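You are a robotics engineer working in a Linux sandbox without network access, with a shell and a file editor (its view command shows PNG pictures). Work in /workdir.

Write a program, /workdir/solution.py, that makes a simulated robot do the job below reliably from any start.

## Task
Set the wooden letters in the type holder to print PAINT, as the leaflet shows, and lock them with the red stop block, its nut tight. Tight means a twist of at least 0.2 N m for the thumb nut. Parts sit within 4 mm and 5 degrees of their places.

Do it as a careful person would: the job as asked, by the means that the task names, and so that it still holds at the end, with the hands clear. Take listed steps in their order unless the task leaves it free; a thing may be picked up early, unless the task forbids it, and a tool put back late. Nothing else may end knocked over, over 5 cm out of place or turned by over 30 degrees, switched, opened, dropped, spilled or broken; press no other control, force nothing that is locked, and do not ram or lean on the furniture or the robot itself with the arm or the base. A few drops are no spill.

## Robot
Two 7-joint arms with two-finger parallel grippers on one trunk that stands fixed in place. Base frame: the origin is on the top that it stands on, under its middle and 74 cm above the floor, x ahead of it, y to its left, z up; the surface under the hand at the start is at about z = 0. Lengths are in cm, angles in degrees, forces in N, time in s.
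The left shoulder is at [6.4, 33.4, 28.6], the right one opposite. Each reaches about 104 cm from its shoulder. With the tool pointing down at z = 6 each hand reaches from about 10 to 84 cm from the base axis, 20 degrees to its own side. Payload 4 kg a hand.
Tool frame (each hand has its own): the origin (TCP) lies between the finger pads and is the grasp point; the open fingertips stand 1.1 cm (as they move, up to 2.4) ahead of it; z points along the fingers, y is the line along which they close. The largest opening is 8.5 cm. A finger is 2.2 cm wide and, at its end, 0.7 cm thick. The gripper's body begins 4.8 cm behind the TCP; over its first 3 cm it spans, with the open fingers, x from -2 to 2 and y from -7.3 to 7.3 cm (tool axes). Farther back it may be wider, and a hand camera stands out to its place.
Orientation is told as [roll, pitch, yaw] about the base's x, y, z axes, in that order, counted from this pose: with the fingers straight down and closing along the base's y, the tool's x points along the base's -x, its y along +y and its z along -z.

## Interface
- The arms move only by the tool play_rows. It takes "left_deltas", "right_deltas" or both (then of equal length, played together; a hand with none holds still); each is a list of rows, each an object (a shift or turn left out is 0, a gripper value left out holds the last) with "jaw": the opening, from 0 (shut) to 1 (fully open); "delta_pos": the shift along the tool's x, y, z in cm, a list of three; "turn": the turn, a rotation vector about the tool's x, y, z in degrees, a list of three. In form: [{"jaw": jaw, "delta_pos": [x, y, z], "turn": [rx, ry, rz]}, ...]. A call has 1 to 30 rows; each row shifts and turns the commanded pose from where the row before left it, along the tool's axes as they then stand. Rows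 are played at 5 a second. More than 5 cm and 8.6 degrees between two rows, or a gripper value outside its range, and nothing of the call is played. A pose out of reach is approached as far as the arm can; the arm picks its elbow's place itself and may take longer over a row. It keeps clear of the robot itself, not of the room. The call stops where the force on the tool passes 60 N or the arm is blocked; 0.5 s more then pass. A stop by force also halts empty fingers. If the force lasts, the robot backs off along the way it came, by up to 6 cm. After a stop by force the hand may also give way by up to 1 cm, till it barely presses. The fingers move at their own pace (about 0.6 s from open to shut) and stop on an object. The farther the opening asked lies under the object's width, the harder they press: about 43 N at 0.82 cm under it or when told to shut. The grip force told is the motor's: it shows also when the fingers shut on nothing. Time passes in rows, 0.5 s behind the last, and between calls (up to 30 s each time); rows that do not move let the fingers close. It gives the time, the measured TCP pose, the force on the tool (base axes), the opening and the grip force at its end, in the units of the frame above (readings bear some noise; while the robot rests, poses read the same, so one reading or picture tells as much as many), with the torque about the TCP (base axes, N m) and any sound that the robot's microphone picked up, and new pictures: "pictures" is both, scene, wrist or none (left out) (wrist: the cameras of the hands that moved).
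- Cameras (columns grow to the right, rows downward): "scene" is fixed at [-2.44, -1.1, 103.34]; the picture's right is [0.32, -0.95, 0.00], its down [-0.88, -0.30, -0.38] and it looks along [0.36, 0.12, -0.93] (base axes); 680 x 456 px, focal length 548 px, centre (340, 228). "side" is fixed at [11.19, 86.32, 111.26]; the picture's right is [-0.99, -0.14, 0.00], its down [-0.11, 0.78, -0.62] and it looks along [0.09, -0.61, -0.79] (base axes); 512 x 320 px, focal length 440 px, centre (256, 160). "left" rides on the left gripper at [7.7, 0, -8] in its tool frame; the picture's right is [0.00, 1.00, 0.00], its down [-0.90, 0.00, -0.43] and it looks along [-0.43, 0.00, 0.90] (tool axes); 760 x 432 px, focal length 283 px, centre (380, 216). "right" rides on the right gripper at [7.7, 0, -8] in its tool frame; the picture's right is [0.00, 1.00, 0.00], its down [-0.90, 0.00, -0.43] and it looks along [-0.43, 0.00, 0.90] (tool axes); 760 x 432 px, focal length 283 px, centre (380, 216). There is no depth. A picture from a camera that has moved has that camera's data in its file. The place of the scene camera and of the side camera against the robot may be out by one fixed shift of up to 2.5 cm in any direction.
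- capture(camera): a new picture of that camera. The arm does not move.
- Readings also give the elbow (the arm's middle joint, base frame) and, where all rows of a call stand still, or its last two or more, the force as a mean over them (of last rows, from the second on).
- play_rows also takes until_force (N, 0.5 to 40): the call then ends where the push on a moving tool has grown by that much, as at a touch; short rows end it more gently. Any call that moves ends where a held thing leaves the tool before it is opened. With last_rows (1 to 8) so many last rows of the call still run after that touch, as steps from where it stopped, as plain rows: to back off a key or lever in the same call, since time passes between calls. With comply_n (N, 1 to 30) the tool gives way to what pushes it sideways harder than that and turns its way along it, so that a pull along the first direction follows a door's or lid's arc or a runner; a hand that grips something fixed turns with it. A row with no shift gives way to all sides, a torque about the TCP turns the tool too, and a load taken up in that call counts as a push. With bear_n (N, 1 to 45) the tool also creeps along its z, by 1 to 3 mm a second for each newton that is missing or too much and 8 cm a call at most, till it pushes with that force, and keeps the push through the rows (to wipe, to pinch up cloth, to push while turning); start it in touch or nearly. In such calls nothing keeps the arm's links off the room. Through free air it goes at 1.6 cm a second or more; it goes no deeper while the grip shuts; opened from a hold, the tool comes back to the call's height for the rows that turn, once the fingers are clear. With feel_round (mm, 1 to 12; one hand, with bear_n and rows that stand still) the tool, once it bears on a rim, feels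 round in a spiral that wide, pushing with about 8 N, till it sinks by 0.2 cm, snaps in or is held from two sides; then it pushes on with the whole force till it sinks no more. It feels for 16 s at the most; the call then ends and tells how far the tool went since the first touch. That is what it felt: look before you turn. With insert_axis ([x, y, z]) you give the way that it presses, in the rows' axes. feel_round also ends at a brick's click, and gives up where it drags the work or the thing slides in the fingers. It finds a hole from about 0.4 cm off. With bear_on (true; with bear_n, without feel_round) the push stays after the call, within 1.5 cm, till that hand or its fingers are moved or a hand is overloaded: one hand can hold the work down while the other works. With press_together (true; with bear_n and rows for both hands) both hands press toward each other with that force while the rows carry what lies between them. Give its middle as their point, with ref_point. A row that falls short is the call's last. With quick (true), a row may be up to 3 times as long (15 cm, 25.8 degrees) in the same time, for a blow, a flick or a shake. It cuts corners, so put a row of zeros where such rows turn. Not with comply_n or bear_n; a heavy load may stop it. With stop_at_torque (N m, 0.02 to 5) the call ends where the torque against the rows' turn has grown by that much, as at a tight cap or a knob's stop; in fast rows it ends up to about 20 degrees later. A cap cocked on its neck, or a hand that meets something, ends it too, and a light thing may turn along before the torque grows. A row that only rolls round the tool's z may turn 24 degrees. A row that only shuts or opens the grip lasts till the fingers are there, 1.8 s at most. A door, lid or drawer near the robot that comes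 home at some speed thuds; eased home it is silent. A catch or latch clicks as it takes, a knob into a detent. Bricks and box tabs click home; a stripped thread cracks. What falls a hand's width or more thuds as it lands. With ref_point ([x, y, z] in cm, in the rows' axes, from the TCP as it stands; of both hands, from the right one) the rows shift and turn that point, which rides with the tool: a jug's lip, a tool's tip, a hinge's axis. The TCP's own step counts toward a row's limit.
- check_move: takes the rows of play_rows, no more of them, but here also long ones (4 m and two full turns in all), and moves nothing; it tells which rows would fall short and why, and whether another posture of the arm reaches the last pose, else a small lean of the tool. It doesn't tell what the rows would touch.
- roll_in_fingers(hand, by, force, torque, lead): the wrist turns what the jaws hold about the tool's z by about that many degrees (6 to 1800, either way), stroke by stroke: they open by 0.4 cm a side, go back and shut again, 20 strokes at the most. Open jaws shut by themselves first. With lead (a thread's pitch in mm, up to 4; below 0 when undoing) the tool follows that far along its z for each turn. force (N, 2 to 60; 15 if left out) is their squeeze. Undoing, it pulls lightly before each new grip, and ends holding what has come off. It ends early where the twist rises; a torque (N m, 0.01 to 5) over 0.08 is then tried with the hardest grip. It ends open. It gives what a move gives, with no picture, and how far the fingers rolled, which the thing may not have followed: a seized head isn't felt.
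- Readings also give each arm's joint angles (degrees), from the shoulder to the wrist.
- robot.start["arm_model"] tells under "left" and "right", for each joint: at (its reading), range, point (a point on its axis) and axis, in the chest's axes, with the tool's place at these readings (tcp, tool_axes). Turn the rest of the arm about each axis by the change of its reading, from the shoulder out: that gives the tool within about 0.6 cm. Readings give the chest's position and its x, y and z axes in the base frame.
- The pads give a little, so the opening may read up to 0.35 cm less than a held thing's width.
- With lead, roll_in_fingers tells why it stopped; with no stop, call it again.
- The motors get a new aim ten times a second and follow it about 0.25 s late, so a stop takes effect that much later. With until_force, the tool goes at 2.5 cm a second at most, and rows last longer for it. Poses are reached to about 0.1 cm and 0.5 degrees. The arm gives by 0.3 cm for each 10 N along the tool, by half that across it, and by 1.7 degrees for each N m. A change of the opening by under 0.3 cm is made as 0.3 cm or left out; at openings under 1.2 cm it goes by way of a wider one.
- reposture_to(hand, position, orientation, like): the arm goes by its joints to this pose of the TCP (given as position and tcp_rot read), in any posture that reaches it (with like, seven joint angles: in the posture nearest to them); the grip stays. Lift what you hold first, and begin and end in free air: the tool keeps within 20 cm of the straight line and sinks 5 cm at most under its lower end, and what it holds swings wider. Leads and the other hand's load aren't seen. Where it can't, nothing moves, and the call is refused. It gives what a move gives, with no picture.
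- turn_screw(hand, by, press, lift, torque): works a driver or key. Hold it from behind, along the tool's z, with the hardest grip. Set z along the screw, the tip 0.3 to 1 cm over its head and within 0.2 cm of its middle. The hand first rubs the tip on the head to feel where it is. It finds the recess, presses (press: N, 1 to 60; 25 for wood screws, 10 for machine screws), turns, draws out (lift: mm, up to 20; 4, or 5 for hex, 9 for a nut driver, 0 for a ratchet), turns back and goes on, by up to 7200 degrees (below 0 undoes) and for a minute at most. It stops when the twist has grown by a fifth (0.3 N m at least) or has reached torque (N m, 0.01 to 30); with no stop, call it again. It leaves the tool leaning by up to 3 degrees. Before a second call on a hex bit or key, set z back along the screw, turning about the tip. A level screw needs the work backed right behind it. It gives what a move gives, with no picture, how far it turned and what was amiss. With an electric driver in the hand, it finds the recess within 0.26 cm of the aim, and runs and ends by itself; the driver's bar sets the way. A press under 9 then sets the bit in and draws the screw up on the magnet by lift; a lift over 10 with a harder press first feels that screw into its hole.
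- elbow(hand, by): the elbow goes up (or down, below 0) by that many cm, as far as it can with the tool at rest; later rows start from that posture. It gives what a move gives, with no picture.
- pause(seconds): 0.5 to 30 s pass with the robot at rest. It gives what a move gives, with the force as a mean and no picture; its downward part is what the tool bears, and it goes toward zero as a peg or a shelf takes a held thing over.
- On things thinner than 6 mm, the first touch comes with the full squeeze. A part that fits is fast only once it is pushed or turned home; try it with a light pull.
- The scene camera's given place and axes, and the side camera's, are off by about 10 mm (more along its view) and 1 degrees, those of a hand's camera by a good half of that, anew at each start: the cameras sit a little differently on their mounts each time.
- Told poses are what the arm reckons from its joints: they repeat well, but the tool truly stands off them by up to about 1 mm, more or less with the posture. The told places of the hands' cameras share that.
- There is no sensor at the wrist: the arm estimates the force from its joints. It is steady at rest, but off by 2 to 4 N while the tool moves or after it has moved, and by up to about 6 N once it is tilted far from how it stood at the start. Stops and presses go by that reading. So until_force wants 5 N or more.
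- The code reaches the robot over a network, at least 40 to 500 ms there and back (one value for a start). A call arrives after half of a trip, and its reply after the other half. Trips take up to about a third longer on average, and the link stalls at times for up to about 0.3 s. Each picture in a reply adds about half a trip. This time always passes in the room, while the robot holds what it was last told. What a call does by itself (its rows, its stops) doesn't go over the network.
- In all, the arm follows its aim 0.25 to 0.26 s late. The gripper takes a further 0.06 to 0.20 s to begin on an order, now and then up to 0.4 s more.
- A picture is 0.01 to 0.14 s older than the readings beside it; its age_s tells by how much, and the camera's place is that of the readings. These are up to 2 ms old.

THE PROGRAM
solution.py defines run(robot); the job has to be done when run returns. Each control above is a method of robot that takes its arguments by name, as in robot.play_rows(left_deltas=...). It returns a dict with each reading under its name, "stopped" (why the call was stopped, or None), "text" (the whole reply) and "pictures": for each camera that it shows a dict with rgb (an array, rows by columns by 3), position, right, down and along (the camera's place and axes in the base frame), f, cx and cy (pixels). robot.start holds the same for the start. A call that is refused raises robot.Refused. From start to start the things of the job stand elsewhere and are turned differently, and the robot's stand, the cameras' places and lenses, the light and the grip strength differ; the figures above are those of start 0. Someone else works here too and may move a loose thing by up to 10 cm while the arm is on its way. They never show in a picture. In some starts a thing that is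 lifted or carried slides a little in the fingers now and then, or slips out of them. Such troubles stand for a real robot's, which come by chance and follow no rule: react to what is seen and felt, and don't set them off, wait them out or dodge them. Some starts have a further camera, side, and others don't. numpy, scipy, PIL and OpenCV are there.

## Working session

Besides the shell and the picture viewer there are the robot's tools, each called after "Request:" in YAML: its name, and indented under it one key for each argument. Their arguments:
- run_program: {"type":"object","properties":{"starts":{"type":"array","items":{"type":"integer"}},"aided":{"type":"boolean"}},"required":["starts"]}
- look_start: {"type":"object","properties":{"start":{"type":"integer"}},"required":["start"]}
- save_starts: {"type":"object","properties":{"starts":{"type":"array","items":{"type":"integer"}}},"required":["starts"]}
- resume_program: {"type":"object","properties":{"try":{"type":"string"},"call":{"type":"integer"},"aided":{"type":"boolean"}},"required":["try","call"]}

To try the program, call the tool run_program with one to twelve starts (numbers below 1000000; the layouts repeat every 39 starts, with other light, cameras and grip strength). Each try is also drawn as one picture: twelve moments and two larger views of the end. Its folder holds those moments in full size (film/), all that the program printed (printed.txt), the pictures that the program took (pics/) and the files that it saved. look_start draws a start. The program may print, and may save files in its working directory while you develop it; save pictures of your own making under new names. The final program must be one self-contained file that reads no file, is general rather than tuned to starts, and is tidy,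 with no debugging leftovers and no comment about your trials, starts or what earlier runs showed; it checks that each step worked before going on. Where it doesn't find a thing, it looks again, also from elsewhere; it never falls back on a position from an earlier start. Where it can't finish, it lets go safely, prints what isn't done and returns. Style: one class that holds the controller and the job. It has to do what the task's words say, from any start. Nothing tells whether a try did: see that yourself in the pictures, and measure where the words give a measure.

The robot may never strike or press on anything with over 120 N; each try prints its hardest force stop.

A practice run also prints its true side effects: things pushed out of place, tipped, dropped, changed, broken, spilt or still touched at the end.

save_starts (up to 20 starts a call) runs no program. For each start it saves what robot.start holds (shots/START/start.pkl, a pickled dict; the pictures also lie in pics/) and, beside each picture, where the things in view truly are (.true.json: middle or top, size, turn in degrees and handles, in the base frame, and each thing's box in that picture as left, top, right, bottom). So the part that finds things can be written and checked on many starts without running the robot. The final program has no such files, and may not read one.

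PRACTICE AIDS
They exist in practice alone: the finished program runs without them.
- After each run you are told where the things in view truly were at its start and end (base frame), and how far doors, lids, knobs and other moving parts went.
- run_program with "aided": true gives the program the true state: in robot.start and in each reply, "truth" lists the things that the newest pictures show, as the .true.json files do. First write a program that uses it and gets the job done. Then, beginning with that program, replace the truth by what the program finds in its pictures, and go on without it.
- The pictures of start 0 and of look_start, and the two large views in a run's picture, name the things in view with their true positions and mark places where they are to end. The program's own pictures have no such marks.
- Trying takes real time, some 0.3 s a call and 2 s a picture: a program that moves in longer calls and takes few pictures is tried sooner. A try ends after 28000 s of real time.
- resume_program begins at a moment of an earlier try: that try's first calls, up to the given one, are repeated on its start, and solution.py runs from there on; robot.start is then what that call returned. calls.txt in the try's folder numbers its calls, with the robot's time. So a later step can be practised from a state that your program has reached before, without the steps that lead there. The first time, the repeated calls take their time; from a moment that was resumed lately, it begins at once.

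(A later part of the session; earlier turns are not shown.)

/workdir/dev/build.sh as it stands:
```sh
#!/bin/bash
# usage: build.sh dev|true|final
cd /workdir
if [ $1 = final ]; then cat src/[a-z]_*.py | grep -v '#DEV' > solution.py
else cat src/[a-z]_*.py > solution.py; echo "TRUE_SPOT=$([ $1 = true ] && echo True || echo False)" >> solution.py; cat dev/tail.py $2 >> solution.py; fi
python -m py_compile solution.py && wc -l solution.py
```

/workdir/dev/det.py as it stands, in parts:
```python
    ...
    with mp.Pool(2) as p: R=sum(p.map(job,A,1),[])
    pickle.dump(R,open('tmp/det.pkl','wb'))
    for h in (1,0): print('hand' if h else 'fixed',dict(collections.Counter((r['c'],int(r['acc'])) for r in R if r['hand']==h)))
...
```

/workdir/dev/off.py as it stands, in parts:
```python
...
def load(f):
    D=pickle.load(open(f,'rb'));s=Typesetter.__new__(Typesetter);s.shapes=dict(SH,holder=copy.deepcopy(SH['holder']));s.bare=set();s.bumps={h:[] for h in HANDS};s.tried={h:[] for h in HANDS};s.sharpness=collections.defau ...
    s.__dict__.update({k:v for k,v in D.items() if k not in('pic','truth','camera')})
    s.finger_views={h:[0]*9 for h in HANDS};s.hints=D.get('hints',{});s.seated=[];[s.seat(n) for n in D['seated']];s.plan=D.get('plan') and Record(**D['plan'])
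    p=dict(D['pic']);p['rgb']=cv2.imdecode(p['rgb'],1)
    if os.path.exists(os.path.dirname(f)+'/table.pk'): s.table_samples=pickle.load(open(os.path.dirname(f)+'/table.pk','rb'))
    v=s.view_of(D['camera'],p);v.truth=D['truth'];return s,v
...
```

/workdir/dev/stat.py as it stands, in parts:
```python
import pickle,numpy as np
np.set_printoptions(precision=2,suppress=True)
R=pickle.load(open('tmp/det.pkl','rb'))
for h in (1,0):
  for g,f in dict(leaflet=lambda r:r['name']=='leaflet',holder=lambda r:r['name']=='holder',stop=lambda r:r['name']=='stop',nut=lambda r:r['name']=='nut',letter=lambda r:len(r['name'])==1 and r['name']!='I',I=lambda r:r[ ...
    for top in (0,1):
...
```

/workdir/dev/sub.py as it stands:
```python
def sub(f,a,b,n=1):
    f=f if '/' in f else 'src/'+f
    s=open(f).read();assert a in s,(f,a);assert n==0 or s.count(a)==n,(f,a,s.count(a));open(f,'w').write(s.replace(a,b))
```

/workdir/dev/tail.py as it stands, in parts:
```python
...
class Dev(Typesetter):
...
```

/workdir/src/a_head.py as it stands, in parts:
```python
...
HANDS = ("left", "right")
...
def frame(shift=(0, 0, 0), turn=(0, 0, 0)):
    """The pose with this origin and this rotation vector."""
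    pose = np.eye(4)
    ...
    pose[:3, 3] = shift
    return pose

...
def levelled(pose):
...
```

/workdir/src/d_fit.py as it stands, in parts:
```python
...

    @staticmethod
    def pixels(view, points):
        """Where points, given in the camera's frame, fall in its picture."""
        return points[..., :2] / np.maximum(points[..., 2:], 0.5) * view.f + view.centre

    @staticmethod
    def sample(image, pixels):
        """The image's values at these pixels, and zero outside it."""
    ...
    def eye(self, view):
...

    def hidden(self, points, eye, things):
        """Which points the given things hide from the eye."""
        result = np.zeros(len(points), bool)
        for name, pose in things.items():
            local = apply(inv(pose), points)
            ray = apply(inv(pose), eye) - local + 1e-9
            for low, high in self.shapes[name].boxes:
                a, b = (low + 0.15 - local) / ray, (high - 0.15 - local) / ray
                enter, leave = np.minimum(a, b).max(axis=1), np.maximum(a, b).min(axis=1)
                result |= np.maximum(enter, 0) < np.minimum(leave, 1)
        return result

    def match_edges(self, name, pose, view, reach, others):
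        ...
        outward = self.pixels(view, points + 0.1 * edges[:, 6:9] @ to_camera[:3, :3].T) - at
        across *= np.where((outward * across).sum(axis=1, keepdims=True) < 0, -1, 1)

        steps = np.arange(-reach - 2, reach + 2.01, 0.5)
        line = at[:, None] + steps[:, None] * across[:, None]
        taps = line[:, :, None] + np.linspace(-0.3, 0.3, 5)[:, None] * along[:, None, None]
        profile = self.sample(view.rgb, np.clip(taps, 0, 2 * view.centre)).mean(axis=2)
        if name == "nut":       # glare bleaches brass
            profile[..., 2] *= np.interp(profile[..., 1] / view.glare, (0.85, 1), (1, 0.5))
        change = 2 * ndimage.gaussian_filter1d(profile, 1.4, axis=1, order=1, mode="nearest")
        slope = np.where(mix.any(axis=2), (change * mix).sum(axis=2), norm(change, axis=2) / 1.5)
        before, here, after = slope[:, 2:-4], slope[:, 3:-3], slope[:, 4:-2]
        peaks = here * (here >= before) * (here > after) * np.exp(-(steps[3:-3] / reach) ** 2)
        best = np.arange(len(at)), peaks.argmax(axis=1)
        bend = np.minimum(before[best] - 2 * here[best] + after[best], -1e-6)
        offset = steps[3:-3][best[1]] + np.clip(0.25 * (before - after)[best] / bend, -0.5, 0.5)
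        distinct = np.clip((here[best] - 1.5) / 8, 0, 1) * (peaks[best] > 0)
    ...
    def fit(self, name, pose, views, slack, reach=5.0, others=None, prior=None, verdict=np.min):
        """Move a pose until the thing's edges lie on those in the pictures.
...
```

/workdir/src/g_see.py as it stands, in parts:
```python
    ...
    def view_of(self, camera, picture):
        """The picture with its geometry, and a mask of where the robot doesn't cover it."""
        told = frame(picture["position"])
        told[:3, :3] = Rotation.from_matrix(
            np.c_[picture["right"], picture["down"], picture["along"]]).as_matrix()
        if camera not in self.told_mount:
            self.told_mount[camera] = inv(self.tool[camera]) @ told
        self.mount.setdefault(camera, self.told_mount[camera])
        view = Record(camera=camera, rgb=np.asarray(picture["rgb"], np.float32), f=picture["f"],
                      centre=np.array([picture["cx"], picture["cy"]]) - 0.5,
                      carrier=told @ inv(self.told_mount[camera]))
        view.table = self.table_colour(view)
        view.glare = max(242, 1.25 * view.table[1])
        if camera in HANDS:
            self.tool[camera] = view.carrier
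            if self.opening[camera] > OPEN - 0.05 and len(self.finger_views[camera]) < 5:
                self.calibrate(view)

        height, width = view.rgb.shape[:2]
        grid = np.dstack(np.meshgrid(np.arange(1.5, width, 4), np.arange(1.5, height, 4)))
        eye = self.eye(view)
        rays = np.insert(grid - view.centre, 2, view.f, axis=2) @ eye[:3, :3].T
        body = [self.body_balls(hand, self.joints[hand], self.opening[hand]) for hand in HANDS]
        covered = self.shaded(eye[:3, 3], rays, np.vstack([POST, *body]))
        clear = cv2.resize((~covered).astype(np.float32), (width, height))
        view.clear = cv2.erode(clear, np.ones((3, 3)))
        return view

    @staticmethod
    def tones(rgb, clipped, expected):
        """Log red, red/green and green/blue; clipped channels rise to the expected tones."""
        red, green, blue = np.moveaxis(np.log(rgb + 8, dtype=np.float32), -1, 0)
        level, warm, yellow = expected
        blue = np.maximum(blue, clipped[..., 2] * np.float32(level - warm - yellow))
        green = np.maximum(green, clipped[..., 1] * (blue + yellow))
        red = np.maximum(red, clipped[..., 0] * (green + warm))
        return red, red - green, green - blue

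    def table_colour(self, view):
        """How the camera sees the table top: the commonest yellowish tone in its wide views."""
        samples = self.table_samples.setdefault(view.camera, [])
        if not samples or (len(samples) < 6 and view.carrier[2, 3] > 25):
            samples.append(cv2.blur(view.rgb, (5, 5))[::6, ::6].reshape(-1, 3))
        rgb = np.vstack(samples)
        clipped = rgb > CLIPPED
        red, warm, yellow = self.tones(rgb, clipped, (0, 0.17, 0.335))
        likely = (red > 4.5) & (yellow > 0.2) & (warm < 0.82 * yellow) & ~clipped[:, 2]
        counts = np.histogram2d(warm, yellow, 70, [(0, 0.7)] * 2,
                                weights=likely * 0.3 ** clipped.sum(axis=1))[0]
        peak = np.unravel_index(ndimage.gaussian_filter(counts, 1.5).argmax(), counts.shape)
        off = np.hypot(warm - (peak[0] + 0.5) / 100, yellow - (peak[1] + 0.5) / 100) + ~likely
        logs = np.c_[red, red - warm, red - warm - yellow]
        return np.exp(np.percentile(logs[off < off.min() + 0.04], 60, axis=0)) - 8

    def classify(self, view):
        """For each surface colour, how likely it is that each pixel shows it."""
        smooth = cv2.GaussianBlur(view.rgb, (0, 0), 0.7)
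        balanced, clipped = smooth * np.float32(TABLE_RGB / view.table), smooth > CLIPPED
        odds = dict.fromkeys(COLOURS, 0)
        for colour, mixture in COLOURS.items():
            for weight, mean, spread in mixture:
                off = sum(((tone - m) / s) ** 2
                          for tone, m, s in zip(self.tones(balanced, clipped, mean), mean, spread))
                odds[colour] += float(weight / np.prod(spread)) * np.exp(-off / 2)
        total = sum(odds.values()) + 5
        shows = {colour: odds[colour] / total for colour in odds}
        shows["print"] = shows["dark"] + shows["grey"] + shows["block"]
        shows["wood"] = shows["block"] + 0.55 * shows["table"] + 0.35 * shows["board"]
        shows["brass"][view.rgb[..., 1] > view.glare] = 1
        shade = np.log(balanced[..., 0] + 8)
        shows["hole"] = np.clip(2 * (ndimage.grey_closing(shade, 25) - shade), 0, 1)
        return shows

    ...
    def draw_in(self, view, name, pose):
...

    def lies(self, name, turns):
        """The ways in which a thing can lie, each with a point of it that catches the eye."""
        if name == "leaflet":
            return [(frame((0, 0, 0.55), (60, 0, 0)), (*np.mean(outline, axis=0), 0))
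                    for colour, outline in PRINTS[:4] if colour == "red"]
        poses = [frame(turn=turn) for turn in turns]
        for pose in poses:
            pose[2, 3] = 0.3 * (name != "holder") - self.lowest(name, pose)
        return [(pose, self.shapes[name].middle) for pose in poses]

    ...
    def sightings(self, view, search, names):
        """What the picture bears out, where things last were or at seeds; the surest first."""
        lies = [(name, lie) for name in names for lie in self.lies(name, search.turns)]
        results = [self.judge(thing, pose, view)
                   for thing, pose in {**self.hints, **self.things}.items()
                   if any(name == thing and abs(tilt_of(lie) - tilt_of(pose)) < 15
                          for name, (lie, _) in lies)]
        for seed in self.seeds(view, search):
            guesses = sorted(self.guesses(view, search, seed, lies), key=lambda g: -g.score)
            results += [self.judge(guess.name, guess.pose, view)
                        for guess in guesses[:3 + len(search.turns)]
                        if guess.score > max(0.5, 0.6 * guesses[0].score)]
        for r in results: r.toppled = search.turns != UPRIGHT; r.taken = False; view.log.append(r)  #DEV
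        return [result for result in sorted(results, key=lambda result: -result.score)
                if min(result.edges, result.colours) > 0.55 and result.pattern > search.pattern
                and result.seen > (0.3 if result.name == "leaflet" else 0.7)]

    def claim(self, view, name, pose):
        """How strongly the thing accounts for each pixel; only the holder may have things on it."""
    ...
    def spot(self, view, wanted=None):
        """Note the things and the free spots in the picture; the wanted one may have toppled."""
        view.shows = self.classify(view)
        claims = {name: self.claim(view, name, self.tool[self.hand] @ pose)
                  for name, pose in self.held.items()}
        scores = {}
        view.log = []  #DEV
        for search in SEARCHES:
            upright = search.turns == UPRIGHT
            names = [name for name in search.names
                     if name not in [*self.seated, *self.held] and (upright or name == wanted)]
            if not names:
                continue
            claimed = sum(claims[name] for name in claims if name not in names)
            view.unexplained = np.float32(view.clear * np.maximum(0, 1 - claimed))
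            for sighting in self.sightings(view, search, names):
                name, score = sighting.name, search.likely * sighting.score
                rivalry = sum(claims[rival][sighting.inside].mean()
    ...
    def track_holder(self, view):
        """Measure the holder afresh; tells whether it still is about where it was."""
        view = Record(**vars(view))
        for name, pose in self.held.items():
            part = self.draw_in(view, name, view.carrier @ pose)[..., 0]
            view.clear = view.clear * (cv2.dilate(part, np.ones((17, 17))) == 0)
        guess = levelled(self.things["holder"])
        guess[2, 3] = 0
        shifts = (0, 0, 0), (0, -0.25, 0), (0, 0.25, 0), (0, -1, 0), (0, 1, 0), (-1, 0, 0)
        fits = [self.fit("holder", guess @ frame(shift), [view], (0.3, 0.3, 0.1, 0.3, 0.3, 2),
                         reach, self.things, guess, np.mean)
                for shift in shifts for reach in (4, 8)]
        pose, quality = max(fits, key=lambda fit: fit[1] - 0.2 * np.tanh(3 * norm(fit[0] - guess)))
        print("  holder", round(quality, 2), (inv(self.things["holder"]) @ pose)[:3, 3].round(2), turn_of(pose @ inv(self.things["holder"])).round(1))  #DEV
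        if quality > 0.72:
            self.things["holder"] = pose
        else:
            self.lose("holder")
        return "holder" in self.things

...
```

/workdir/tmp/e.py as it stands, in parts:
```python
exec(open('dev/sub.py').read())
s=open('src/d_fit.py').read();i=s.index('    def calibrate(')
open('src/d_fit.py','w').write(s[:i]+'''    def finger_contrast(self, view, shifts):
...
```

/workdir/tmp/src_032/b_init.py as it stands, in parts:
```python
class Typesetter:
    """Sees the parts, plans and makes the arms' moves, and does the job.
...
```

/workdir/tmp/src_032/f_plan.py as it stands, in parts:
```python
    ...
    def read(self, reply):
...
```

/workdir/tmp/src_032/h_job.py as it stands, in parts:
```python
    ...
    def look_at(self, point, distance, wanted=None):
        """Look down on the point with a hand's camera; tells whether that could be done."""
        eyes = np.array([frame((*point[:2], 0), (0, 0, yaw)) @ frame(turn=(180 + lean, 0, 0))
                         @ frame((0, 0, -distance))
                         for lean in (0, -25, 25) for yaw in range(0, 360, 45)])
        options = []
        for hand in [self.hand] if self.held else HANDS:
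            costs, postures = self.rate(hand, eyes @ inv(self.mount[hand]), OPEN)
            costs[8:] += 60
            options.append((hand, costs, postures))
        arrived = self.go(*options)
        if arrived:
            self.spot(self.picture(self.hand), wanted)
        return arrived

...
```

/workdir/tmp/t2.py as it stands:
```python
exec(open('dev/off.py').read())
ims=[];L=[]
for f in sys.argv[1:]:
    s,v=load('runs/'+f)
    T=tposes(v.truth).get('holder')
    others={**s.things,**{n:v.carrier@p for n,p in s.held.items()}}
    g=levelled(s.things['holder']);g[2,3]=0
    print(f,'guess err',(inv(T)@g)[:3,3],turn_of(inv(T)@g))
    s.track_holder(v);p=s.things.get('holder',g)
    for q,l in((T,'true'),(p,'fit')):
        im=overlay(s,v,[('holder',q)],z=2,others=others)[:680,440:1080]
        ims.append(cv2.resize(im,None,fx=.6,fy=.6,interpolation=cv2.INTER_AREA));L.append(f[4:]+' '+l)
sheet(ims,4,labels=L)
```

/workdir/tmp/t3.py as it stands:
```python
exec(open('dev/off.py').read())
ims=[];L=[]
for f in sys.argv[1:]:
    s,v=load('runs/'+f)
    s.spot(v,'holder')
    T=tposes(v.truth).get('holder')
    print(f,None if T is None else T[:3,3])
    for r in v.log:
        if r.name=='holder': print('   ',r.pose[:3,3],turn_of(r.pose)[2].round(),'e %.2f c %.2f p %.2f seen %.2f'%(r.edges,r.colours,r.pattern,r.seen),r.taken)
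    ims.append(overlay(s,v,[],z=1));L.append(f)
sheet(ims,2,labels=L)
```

View /workdir/tmp/a.png

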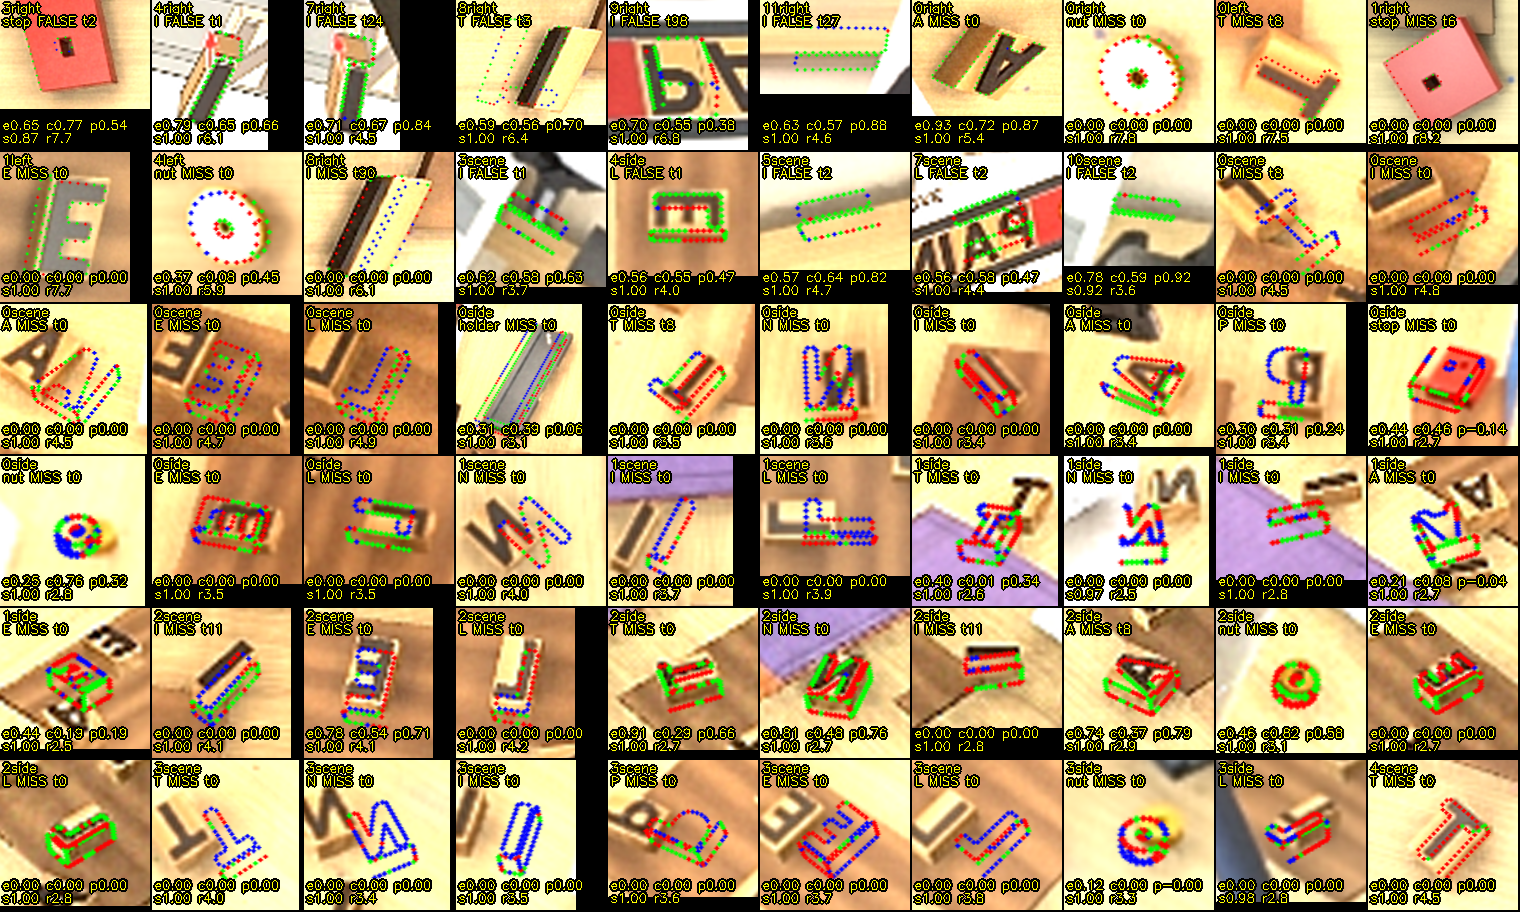

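```bash
cd /workdir; python - <<'E'
exec(open('dev/sub.py').read())
f='src/g_see.py'
sub(f,'''    def tones(rgb, clipped, expected):
        """Log red, red/green and green/blue; clipped channels rise to the expected tones."""
        red, green, blue = np.moveaxis(np.log(rgb + 8, dtype=np.float32), -1, 0)
        level, warm, yellow = expected
        blue = np.maximum(blue, clipped[..., 2] * np.float32(level - warm - yellow))
''','''    def tones(rgb, clipped, warm, yellow):
        """Log red, red/green and green/blue; clipped channels may rise to the ratios given."""
        red, green, blue = np.moveaxis(np.log(rgb + 8, dtype=np.float32), -1, 0)
''')
sub(f,"clipped, (0, 0.17, 0.335))","clipped, 0.17, 0.335)")
sub(f,'''                off = sum(((tone - m) / s) ** 2
                          for tone, m, s in zip(self.tones(balanced, clipped, mean), mean, spread))
                odds[colour] += float(weight / np.prod(spread)) * np.exp(-off / 2)
''','''                tones = self.tones(balanced, clipped, *mean[1:])
                off = sum(((tone - m) / s) ** 2 for tone, m, s in zip(tones, mean, spread))
                odds[colour] += float(weight / np.prod(spread)) * np.exp(-off / 2)
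        odds["white"][clipped[..., 2]] = 1e9
''')
sub(f,"        view.glare = max(242, 1.25 * view.table[1])\n","")
sub(f,'''shows["brass"][view.rgb[..., 1] > view.glare] = 1''','''shows["brass"][self.glare(view, view.rgb) > 0.92] = 1''')
sub('src/d_fit.py',"np.interp(profile[..., 1] / view.glare, (0.85, 1), (1, 0.5))","1 - 0.5 * self.glare(view, profile)")
sub('src/d_fit.py',"    def hidden(self","""    @staticmethod
    def glare(view, rgb):
        \"\"\"How far (0 to 1) these colours are nearly white and brighter than the table top.\"\"\"
        return (np.interp(rgb[..., 1], (205, 245), (0, 1))
                * np.interp(rgb[..., 2] / view.table[2], (1.05, 1.25), (0, 1)))

    def hidden(self""")
E
for L in 0 145 185; do echo LEVEL $L; LEVEL=$L python dev/det.py 'range(0,12)'; done; python dev/stat.py
```

```text
LEVEL 0
hand {('ok', 0): 150, ('FALSE', 0): 1707, ('ok', 1): 106, ('YAW', 0): 40, ('LIE', 0): 11, ('MISS', 0): 2}
fixed {('ok', 0): 171, ('ok', 1): 146, ('YAW', 0): 93, ('FALSE', 0): 658, ('MISS', 0): 83, ('FALSE', 1): 5}
dt 2.044021204448613
LEVEL 145
hand {('ok', 0): 142, ('FALSE', 0): 1773, ('ok', 1): 103, ('YAW', 0): 41, ('LIE', 0): 10, ('FALSE', 1): 4, ('MISS', 0): 4}
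fixed {('ok', 0): 146, ('ok', 1): 124, ('YAW', 0): 85, ('FALSE', 0): 803, ('FALSE', 1): 6, ('MISS', 0): 105}
dt 2.0651332347904954
LEVEL 185
hand {('FALSE', 0): 2020, ('ok', 0): 139, ('ok', 1): 100, ('YAW', 0): 38, ('LIE', 0): 8, ('MISS', 0): 6, ('FALSE', 1): 3}
fixed {('ok', 1): 109, ('ok', 0): 128, ('YAW', 0): 78, ('FALSE', 0): 749, ('MISS', 0): 120, ('FALSE', 1): 3}
dt 2.2543670483944585
hand leaflet  good 22 e[0.69 0.71 0.84] col[0.72 0.73 0.79] p[0.45 0.47 0.6 ] miss 0
hand holder  good 12 e[0.8  0.84 0.95] col[0.85 0.87 0.94] p[0.14 0.15 0.21] miss 0
hand stop  good 11 e[0.58 0.72 0.95] col[0.83 0.86 0.94] p[0.75 0.75 0.83] miss 1
hand stop  bad 1 e[0.65 0.65] col[0.77 0.77] p[0.54 0.54] miss 1
hand nut  good 2 e[0.79 0.79 0.81] col[0.84 0.84 0.87] p[0.57 0.57 0.59] miss 2
hand letter  good 44 e[0.65 0.71 0.88] col[0.56 0.61 0.73] p[0.74 0.81 0.87] miss 2
hand letter  bad 1 e[0.59 0.59] col[0.56 0.56] p[0.7 0.7] miss 2
hand I  good 7 e[0.58 0.6  0.73] col[0.68 0.68 0.78] p[0.74 0.75 0.89] miss 1
hand I top good 2 e[0.57 0.58 0.7 ] col[0.56 0.57 0.67] p[0.73 0.73 0.77] miss 1
hand I top bad 1 e[0.63 0.63] col[0.57 0.57] p[0.88 0.88] miss 1
fix leaflet  good 23 e[0.63 0.67 0.8 ] col[0.6  0.69 0.79] p[0.45 0.46 0.58] miss 0
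fix holder  good 14 e[0.55 0.56 0.89] col[0.71 0.72 0.91] p[0.12 0.16 0.29] miss 3
fix stop  good 17 e[0.67 0.75 0.94] col[0.57 0.68 0.94] p[0.55 0.56 0.7 ] miss 1
fix nut  good 2 e[0.56 0.58 0.75] col[0.67 0.68 0.81] p[0.56 0.57 0.66] miss 19
fix letter  good 50 e[0.56 0.61 0.8 ] col[0.56 0.57 0.61] p[0.55 0.68 0.82] miss 78
fix letter  bad 1 e[0.56 0.56] col[0.55 0.55] p[0.47 0.47] miss 78
fix I  good 3 e[0.76 0.76 0.82] col[0.62 0.63 0.66] p[0.59 0.62 0.83] miss 19
fix I  bad 2 e[0.67 0.78] col[0.63 0.64] p[0.82 0.82] miss 19
```

```bash
cd /workdir; python - <<'E'
exec(open('dev/sub.py').read())
f='src/g_see.py'
sub(f,'''        shows["brass"][self.glare(view, view.rgb) > 0.92] = 1
''','''        glint = int(3 * view.f / self.eye(view)[2, 3])      # the size of glare on the nut at most
        shows["brass"][ndimage.white_tophat(self.glare(view, view.rgb) > 0.92, glint)] = 1
''')
E
for L in 0 145 185; do echo LEVEL $L; LEVEL=$L python dev/det.py 'range(0,12)';  python dev/stat.py | grep nut; done
```

```text
LEVEL 0
hand {('ok', 0): 150, ('FALSE', 0): 1703, ('ok', 1): 106, ('YAW', 0): 40, ('LIE', 0): 11, ('MISS', 0): 2}
fixed {('ok', 0): 171, ('ok', 1): 146, ('YAW', 0): 93, ('FALSE', 0): 654, ('MISS', 0): 83, ('FALSE', 1): 5}
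dt 2.101124173965234
hand nut  good 4 e[0.76 0.77 0.9 ] col[0.91 0.91 0.93] p[0.62 0.64 0.79] miss 1
fix nut  good 20 e[0.66 0.67 0.8 ] col[0.74 0.82 0.89] p[0.14 0.18 0.64] miss 2
LEVEL 145
hand {('ok', 0): 143, ('FALSE', 0): 1746, ('ok', 1): 104, ('YAW', 0): 41, ('LIE', 0): 10, ('FALSE', 1): 4, ('MISS', 0): 3}
fixed {('ok', 0): 152, ('ok', 1): 129, ('YAW', 0): 85, ('FALSE', 0): 770, ('FALSE', 1): 6, ('MISS', 0): 100}
dt 2.1406136465593684
hand nut  good 5 e[0.71 0.74 0.9 ] col[0.88 0.89 0.91] p[0.58 0.59 0.76] miss 0
fix nut  good 12 e[0.74 0.75 0.83] col[0.64 0.74 0.88] p[0.41 0.45 0.63] miss 10
LEVEL 185
hand {('FALSE', 0): 1923, ('ok', 0): 144, ('ok', 1): 103, ('YAW', 0): 38, ('LIE', 0): 8, ('MISS', 0): 4, ('FALSE', 1): 3}
fixed {('ok', 1): 118, ('ok', 0): 144, ('YAW', 0): 78, ('FALSE', 0): 697, ('MISS', 0): 111, ('FALSE', 1): 3}
dt 2.238157145543865
hand nut  good 5 e[0.59 0.63 0.79] col[0.84 0.84 0.9 ] p[0.46 0.49 0.64] miss 0
fix nut  good 11 e[0.56 0.65 0.79] col[0.67 0.74 0.88] p[0.32 0.38 0.64] miss 10
```

```bash
cd /workdir; python tmp/t2.py 032_start59/v052_left.pkl 032_start59/v074_left.pkl; grep -h "^  holder" runs/032_*/log.txt | awk '{print $2}' | sort -n | head -20 | tr '\n' ' '
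```

```text
032_start59/v052_left.pkl guess err [-0.08 -0.03  0.  ] [ 0.    0.   -0.45]
  holder 0.71 [-0.01  0.    0.04] [ 0. -0.  0.]
032_start59/v074_left.pkl guess err [ 0.1  -0.04  0.  ] [ 0.    0.   -0.41]
  holder 0.68 [-0.   -0.05 -0.02] [ 0. -0. -0.]
0.7 0.71 0.76 0.76 0.76 0.76 0.77 0.77 0.77 0.78 0.79 0.79 0.79 0.8 0.81 0.81 0.83 0.83 0.84 0.84 
```

View /workdir/tmp/a.png

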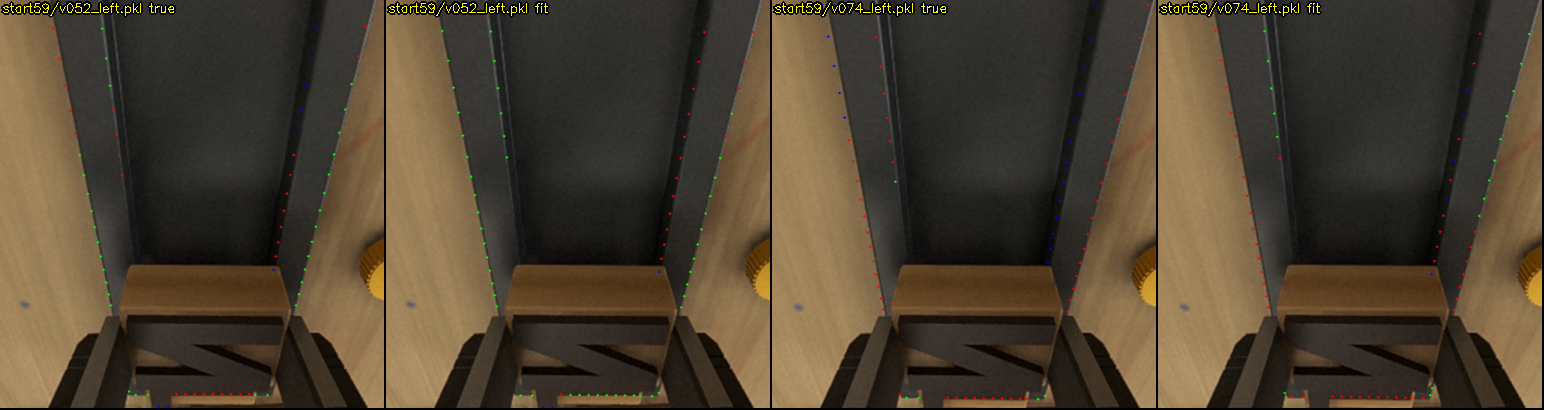

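```bash
cd /workdir; python - <<'E'
exec(open('dev/sub.py').read())
f='src/g_see.py'
sub(f,'''        view = Record(**vars(view))
        for name, pose in self.held.items():
            part = self.draw_in(view, name, view.carrier @ pose)[..., 0]
            view.clear = view.clear * (cv2.dilate(part, np.ones((17, 17))) == 0)
        guess = levelled(self.things["holder"])
''','''        view, guess = self.past_held(view), levelled(self.things["holder"])
''')
sub(f,'''        pose, quality = max(fits, key=lambda fit: fit[1] - 0.2 * np.tanh(3 * norm(fit[0] - guess)))
''','''        fits = [(pose, quality - 0.16 * np.tanh(3 * norm(pose - guess))) for pose, quality in fits]
        pose, quality = max(fits, key=lambda fit: fit[1])
''')
sub(f,"if quality > 0.72:","if quality > 0.58:")
sub(f,'''        view.shows = self.classify(view)
        claims = {name: self.claim(view, name, self.tool[self.hand] @ pose)
                  for name, pose in self.held.items()}
        scores = {}
        view.log = []  #DEV
''','''        view.log = []  #DEV
        view, claims, scores = self.past_held(view), {}, {}
        view.shows = self.classify(view)
''')
sub(f,'''    def lies(self''','''    def past_held(self, view):
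        """The view with the part in the hand masked out."""
        view = Record(**vars(view))
        for name, pose in self.held.items():
            part = self.draw_in(view, name, self.tool[self.hand] @ pose)[..., 0]
            view.clear = view.clear * (cv2.dilate(part, np.ones((17, 17))) == 0)
        return view

    def lies(self''')
E
ls runs/032_start59 | grep -E "v0[56]"; python tmp/t3.py $(cd runs; ls 032_start59/v05[5-9]_left.pkl 032_start59/v06[0-7]_left.pkl) | awk '!/e 0\.[0-4]/'
```

```text
v050_left.pkl
v052_left.pkl
v055_left.pkl
v056_scene.pkl
v058_left.pkl
v059_scene.pkl
v061_left.pkl
v062_scene.pkl
v064_left.pkl
v065_scene.pkl
v067_left.pkl
v068_scene.pkl
032_start59/v055_left.pkl [23.7 -3.5  0. ]
    [23.75 -3.5   0.02] -89.0 e 0.93 c 0.96 p 0.45 seen 0.42 False
    [23.75 -3.49  0.  ] -89.0 e 0.93 c 0.96 p 0.45 seen 0.42 False
    [23.75 -3.49  0.  ] -89.0 e 0.93 c 0.96 p 0.45 seen 0.42 False
032_start59/v058_left.pkl [23.7 -3.5  0. ]
    [23.74 -3.55 -0.06] -89.0 e 0.82 c 0.92 p 0.42 seen 0.56 False
    [23.74 -3.55 -0.07] -89.0 e 0.82 c 0.92 p 0.43 seen 0.56 False
    [23.73 -3.55 -0.08] -89.0 e 0.82 c 0.92 p 0.43 seen 0.56 False
032_start59/v061_left.pkl [23.7 -3.5  0. ]
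    [23.74 -3.56 -0.01] -89.0 e 0.85 c 0.95 p 0.45 seen 0.42 False
    [23.79 -3.42 -0.04] -91.0 e 0.52 c 0.93 p 0.31 seen 0.42 False
    [13.7  27.73 -0.05] -104.0 e 0.58 c 0.63 p 0.00 seen 0.10 False
032_start59/v064_left.pkl [23.7 -3.5  0. ]
    [24.04 -3.37  1.78] -88.0 e 0.74 c 0.76 p 0.12 seen 0.27 False
    [23.7  -2.12 -0.05] -89.0 e 0.70 c 0.76 p 0.15 seen 0.30 False
032_start59/v067_left.pkl [23.7 -3.5  0. ]
    [23.22 -3.7   1.77] -90.0 e 0.83 c 0.74 p -0.23 seen 0.26 False
    [23.76 -3.47 -0.04] -89.0 e 0.84 c 0.75 p -0.06 seen 0.27 False
    [23.82 -3.46 -0.05] -90.0 e 0.79 c 0.75 p -0.06 seen 0.27 False
```

View /workdir/tmp/a.png

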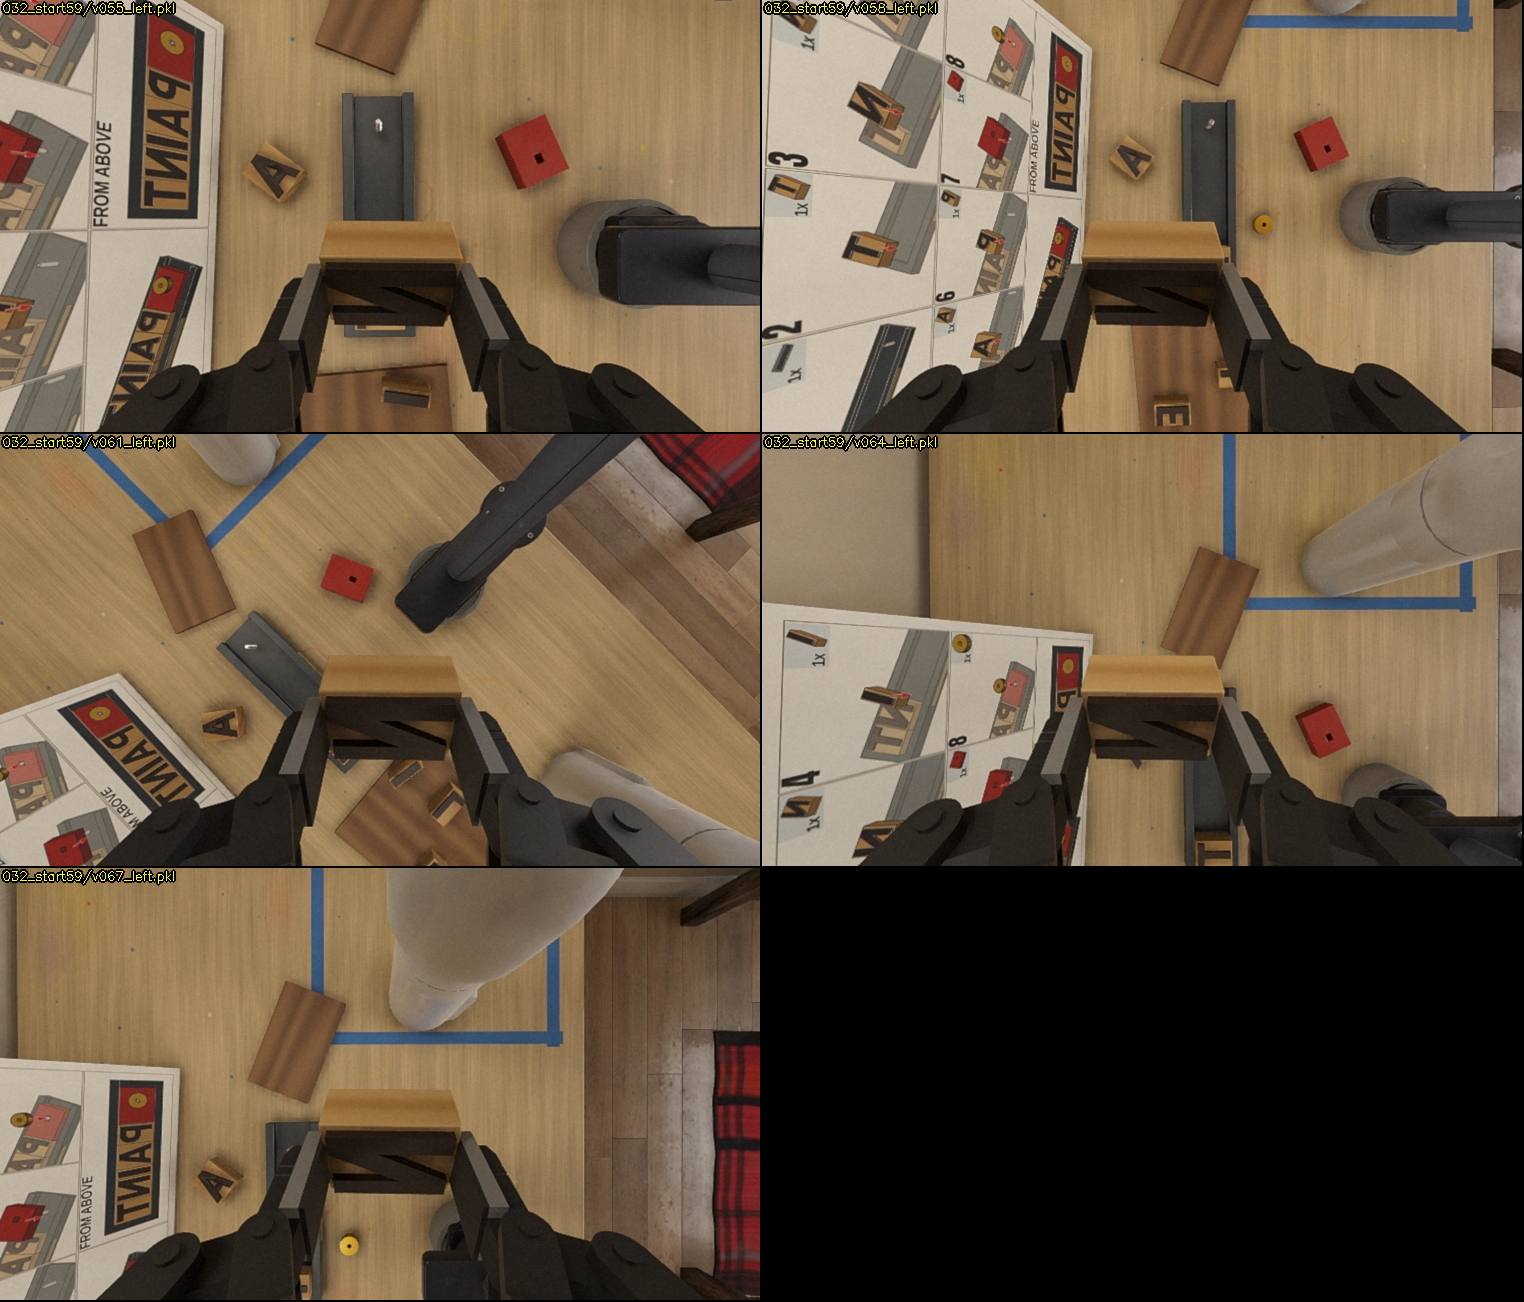

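```bash
cd /workdir; python - <<'E'
exec(open('dev/sub.py').read())
f='src/g_see.py'
sub(f,'''result.seen > (0.3 if result.name == "leaflet" else 0.7)]''','''result.seen > {"leaflet": 0.3, "holder": 0.5}.get(result.name, 0.7)]''')
sub('src/h_job.py','''        """Look down on the point with a hand's camera; tells whether that could be done."""
''','''        """Look down on the point, past what is in the hand; tells whether that could be done."""
''')
sub('src/h_job.py',"@ frame((0, 0, -distance))\n","@ frame((0, 0.33 * distance * len(self.held), -distance))\n")
E
python dev/det.py 'range(0,39)' 'range(1000,1019)'; python dev/stat.py | grep -E "hand|holder"
```

```text
hand {('ok', 0): 863, ('FALSE', 0): 8764, ('ok', 1): 623, ('YAW', 0): 237, ('LIE', 0): 54, ('MISS', 0): 7, ('FALSE', 1): 7, ('unk', 0): 4, ('YAW', 1): 1}
fixed {('ok', 0): 834, ('ok', 1): 788, ('YAW', 0): 514, ('FALSE', 0): 3424, ('MISS', 0): 306, ('FALSE', 1): 17, ('YAW', 1): 1, ('unk', 0): 9, ('unk', 1): 1, ('LIE', 1): 2, ('LIE', 0): 5}
dt 2.3883079668898
hand leaflet  good 112 e[0.69 0.75 0.89] col[0.7  0.77 0.83] p[0.47 0.49 0.59] miss 0
hand holder  good 64 e[0.74 0.79 0.96] col[0.88 0.94 0.96] p[0.15 0.18 0.31] miss 0
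hand holder  bad 1 e[0.59 0.59] col[0.95 0.95] p[0.12 0.12] miss 0
hand stop  good 46 e[0.8  0.86 0.95] col[0.83 0.87 0.95] p[0.76 0.78 0.83] miss 0
hand nut  good 52 e[0.67 0.76 0.91] col[0.71 0.78 0.88] p[0.62 0.64 0.77] miss 1
hand letter  good 297 e[0.59 0.71 0.89] col[0.61 0.71 0.79] p[0.73 0.8  0.88] miss 2
hand I  good 48 e[0.56 0.64 0.79] col[0.61 0.65 0.77] p[0.71 0.78 0.89] miss 4
hand I  bad 2 e[0.66 0.69] col[0.59 0.61] p[0.67 0.88] miss 4
hand I top good 4 e[0.63 0.64 0.77] col[0.76 0.78 0.89] p[0.   0.12 0.88] miss 4
hand I top bad 5 e[0.71 0.91] col[0.72 0.91] p[0.69 0.97] miss 4
fix holder  good 96 e[0.55 0.64 0.89] col[0.73 0.84 0.91] p[0.1  0.17 0.32] miss 8
```

```bash
cd /workdir; python - <<'E'
import pickle
R=pickle.load(open('tmp/det.pkl','rb'))
for r in R:
    if r['name']=='holder' and r['acc'] and r['c']!='ok': print({k:v for k,v in r.items() if k!='im'})
exec(open('dev/sub.py').read())
f='src/g_see.py'
sub(f,'''result.seen > {"leaflet": 0.3, "holder": 0.5}.get(result.name, 0.7)]''','''result.seen > (0.3 if result.name == "leaflet" else 0.7)]''')
E
cat > dev/expo.py <<'E'
_vo=Dev.view_of;_g={}
def _view_of(s,camera,picture):
    if camera in HANDS:
        if camera not in _g:
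            q=Typesetter.__new__(Typesetter);q.table_samples={};_g[camera]=185/q.table_colour(Record(camera='x',rgb=np.float32(picture['rgb']),carrier=np.eye(4)))[2]
        picture=dict(picture,rgb=np.uint8(np.clip(np.float32(picture['rgb'])*_g[camera],0,255)))
    return _vo(s,camera,picture)
Dev.view_of=_view_of
E
(time python dev/want.py) 2>&1 | tail -8; dev/build.sh dev dev/expo.py
```

```text
{'tag': '0left', 'hand': True, 'name': 'holder', 'acc': True, 'c': 'FALSE', 'e': np.float64(0.5924738599188584), 'col': np.float32(0.9540322), 'p': np.float64(0.11626681979549579), 'res': np.float64(5.6248169312231076), 'score': np.float64(60.636001168772516), 'top': False, 'seen': np.float32(0.631681), 'dt': 2.485713887000001, 'tilt': np.float64(0.04633802873659778)}
Counter({'ok': 411, 'WRONG': 15, 'miss': 2, 'rej': 1}) dt 1.3927210273799533 2.993211766999991

real	5m10.341s
user	9m59.456s
sys	0m13.068s
1593 solution.py
```

```bash
cd /workdir; tail -9 solution.py; diff -r tmp/src_032 src | grep -c '^[<>]'; grep -n "result.seen" src/g_see.py; ls runs | tail -2; ps aux | grep -c "[d]ev/want"
```

```text
        print(' | '.join(l.replace('Setback: the ','')[:60] for l in L.split('\n') if l and l[0] not in '# ')[-600:],'cpu',round(time.process_time()-t0),'MB',__import__('resource').getrusage(0).ru_maxrss//1024)
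_vo=Dev.view_of;_g={}
def _view_of(s,camera,picture):
    if camera in HANDS:
        if camera not in _g:
            q=Typesetter.__new__(Typesetter);q.table_samples={};_g[camera]=185/q.table_colour(Record(camera='x',rgb=np.float32(picture['rgb']),carrier=np.eye(4)))[2]
        picture=dict(picture,rgb=np.uint8(np.clip(np.float32(picture['rgb'])*_g[camera],0,255)))
    return _vo(s,camera,picture)
Dev.view_of=_view_of
78
214:                and result.seen > (0.3 if result.name == "leaflet" else 0.7)]
032_start58
032_start59
0
```

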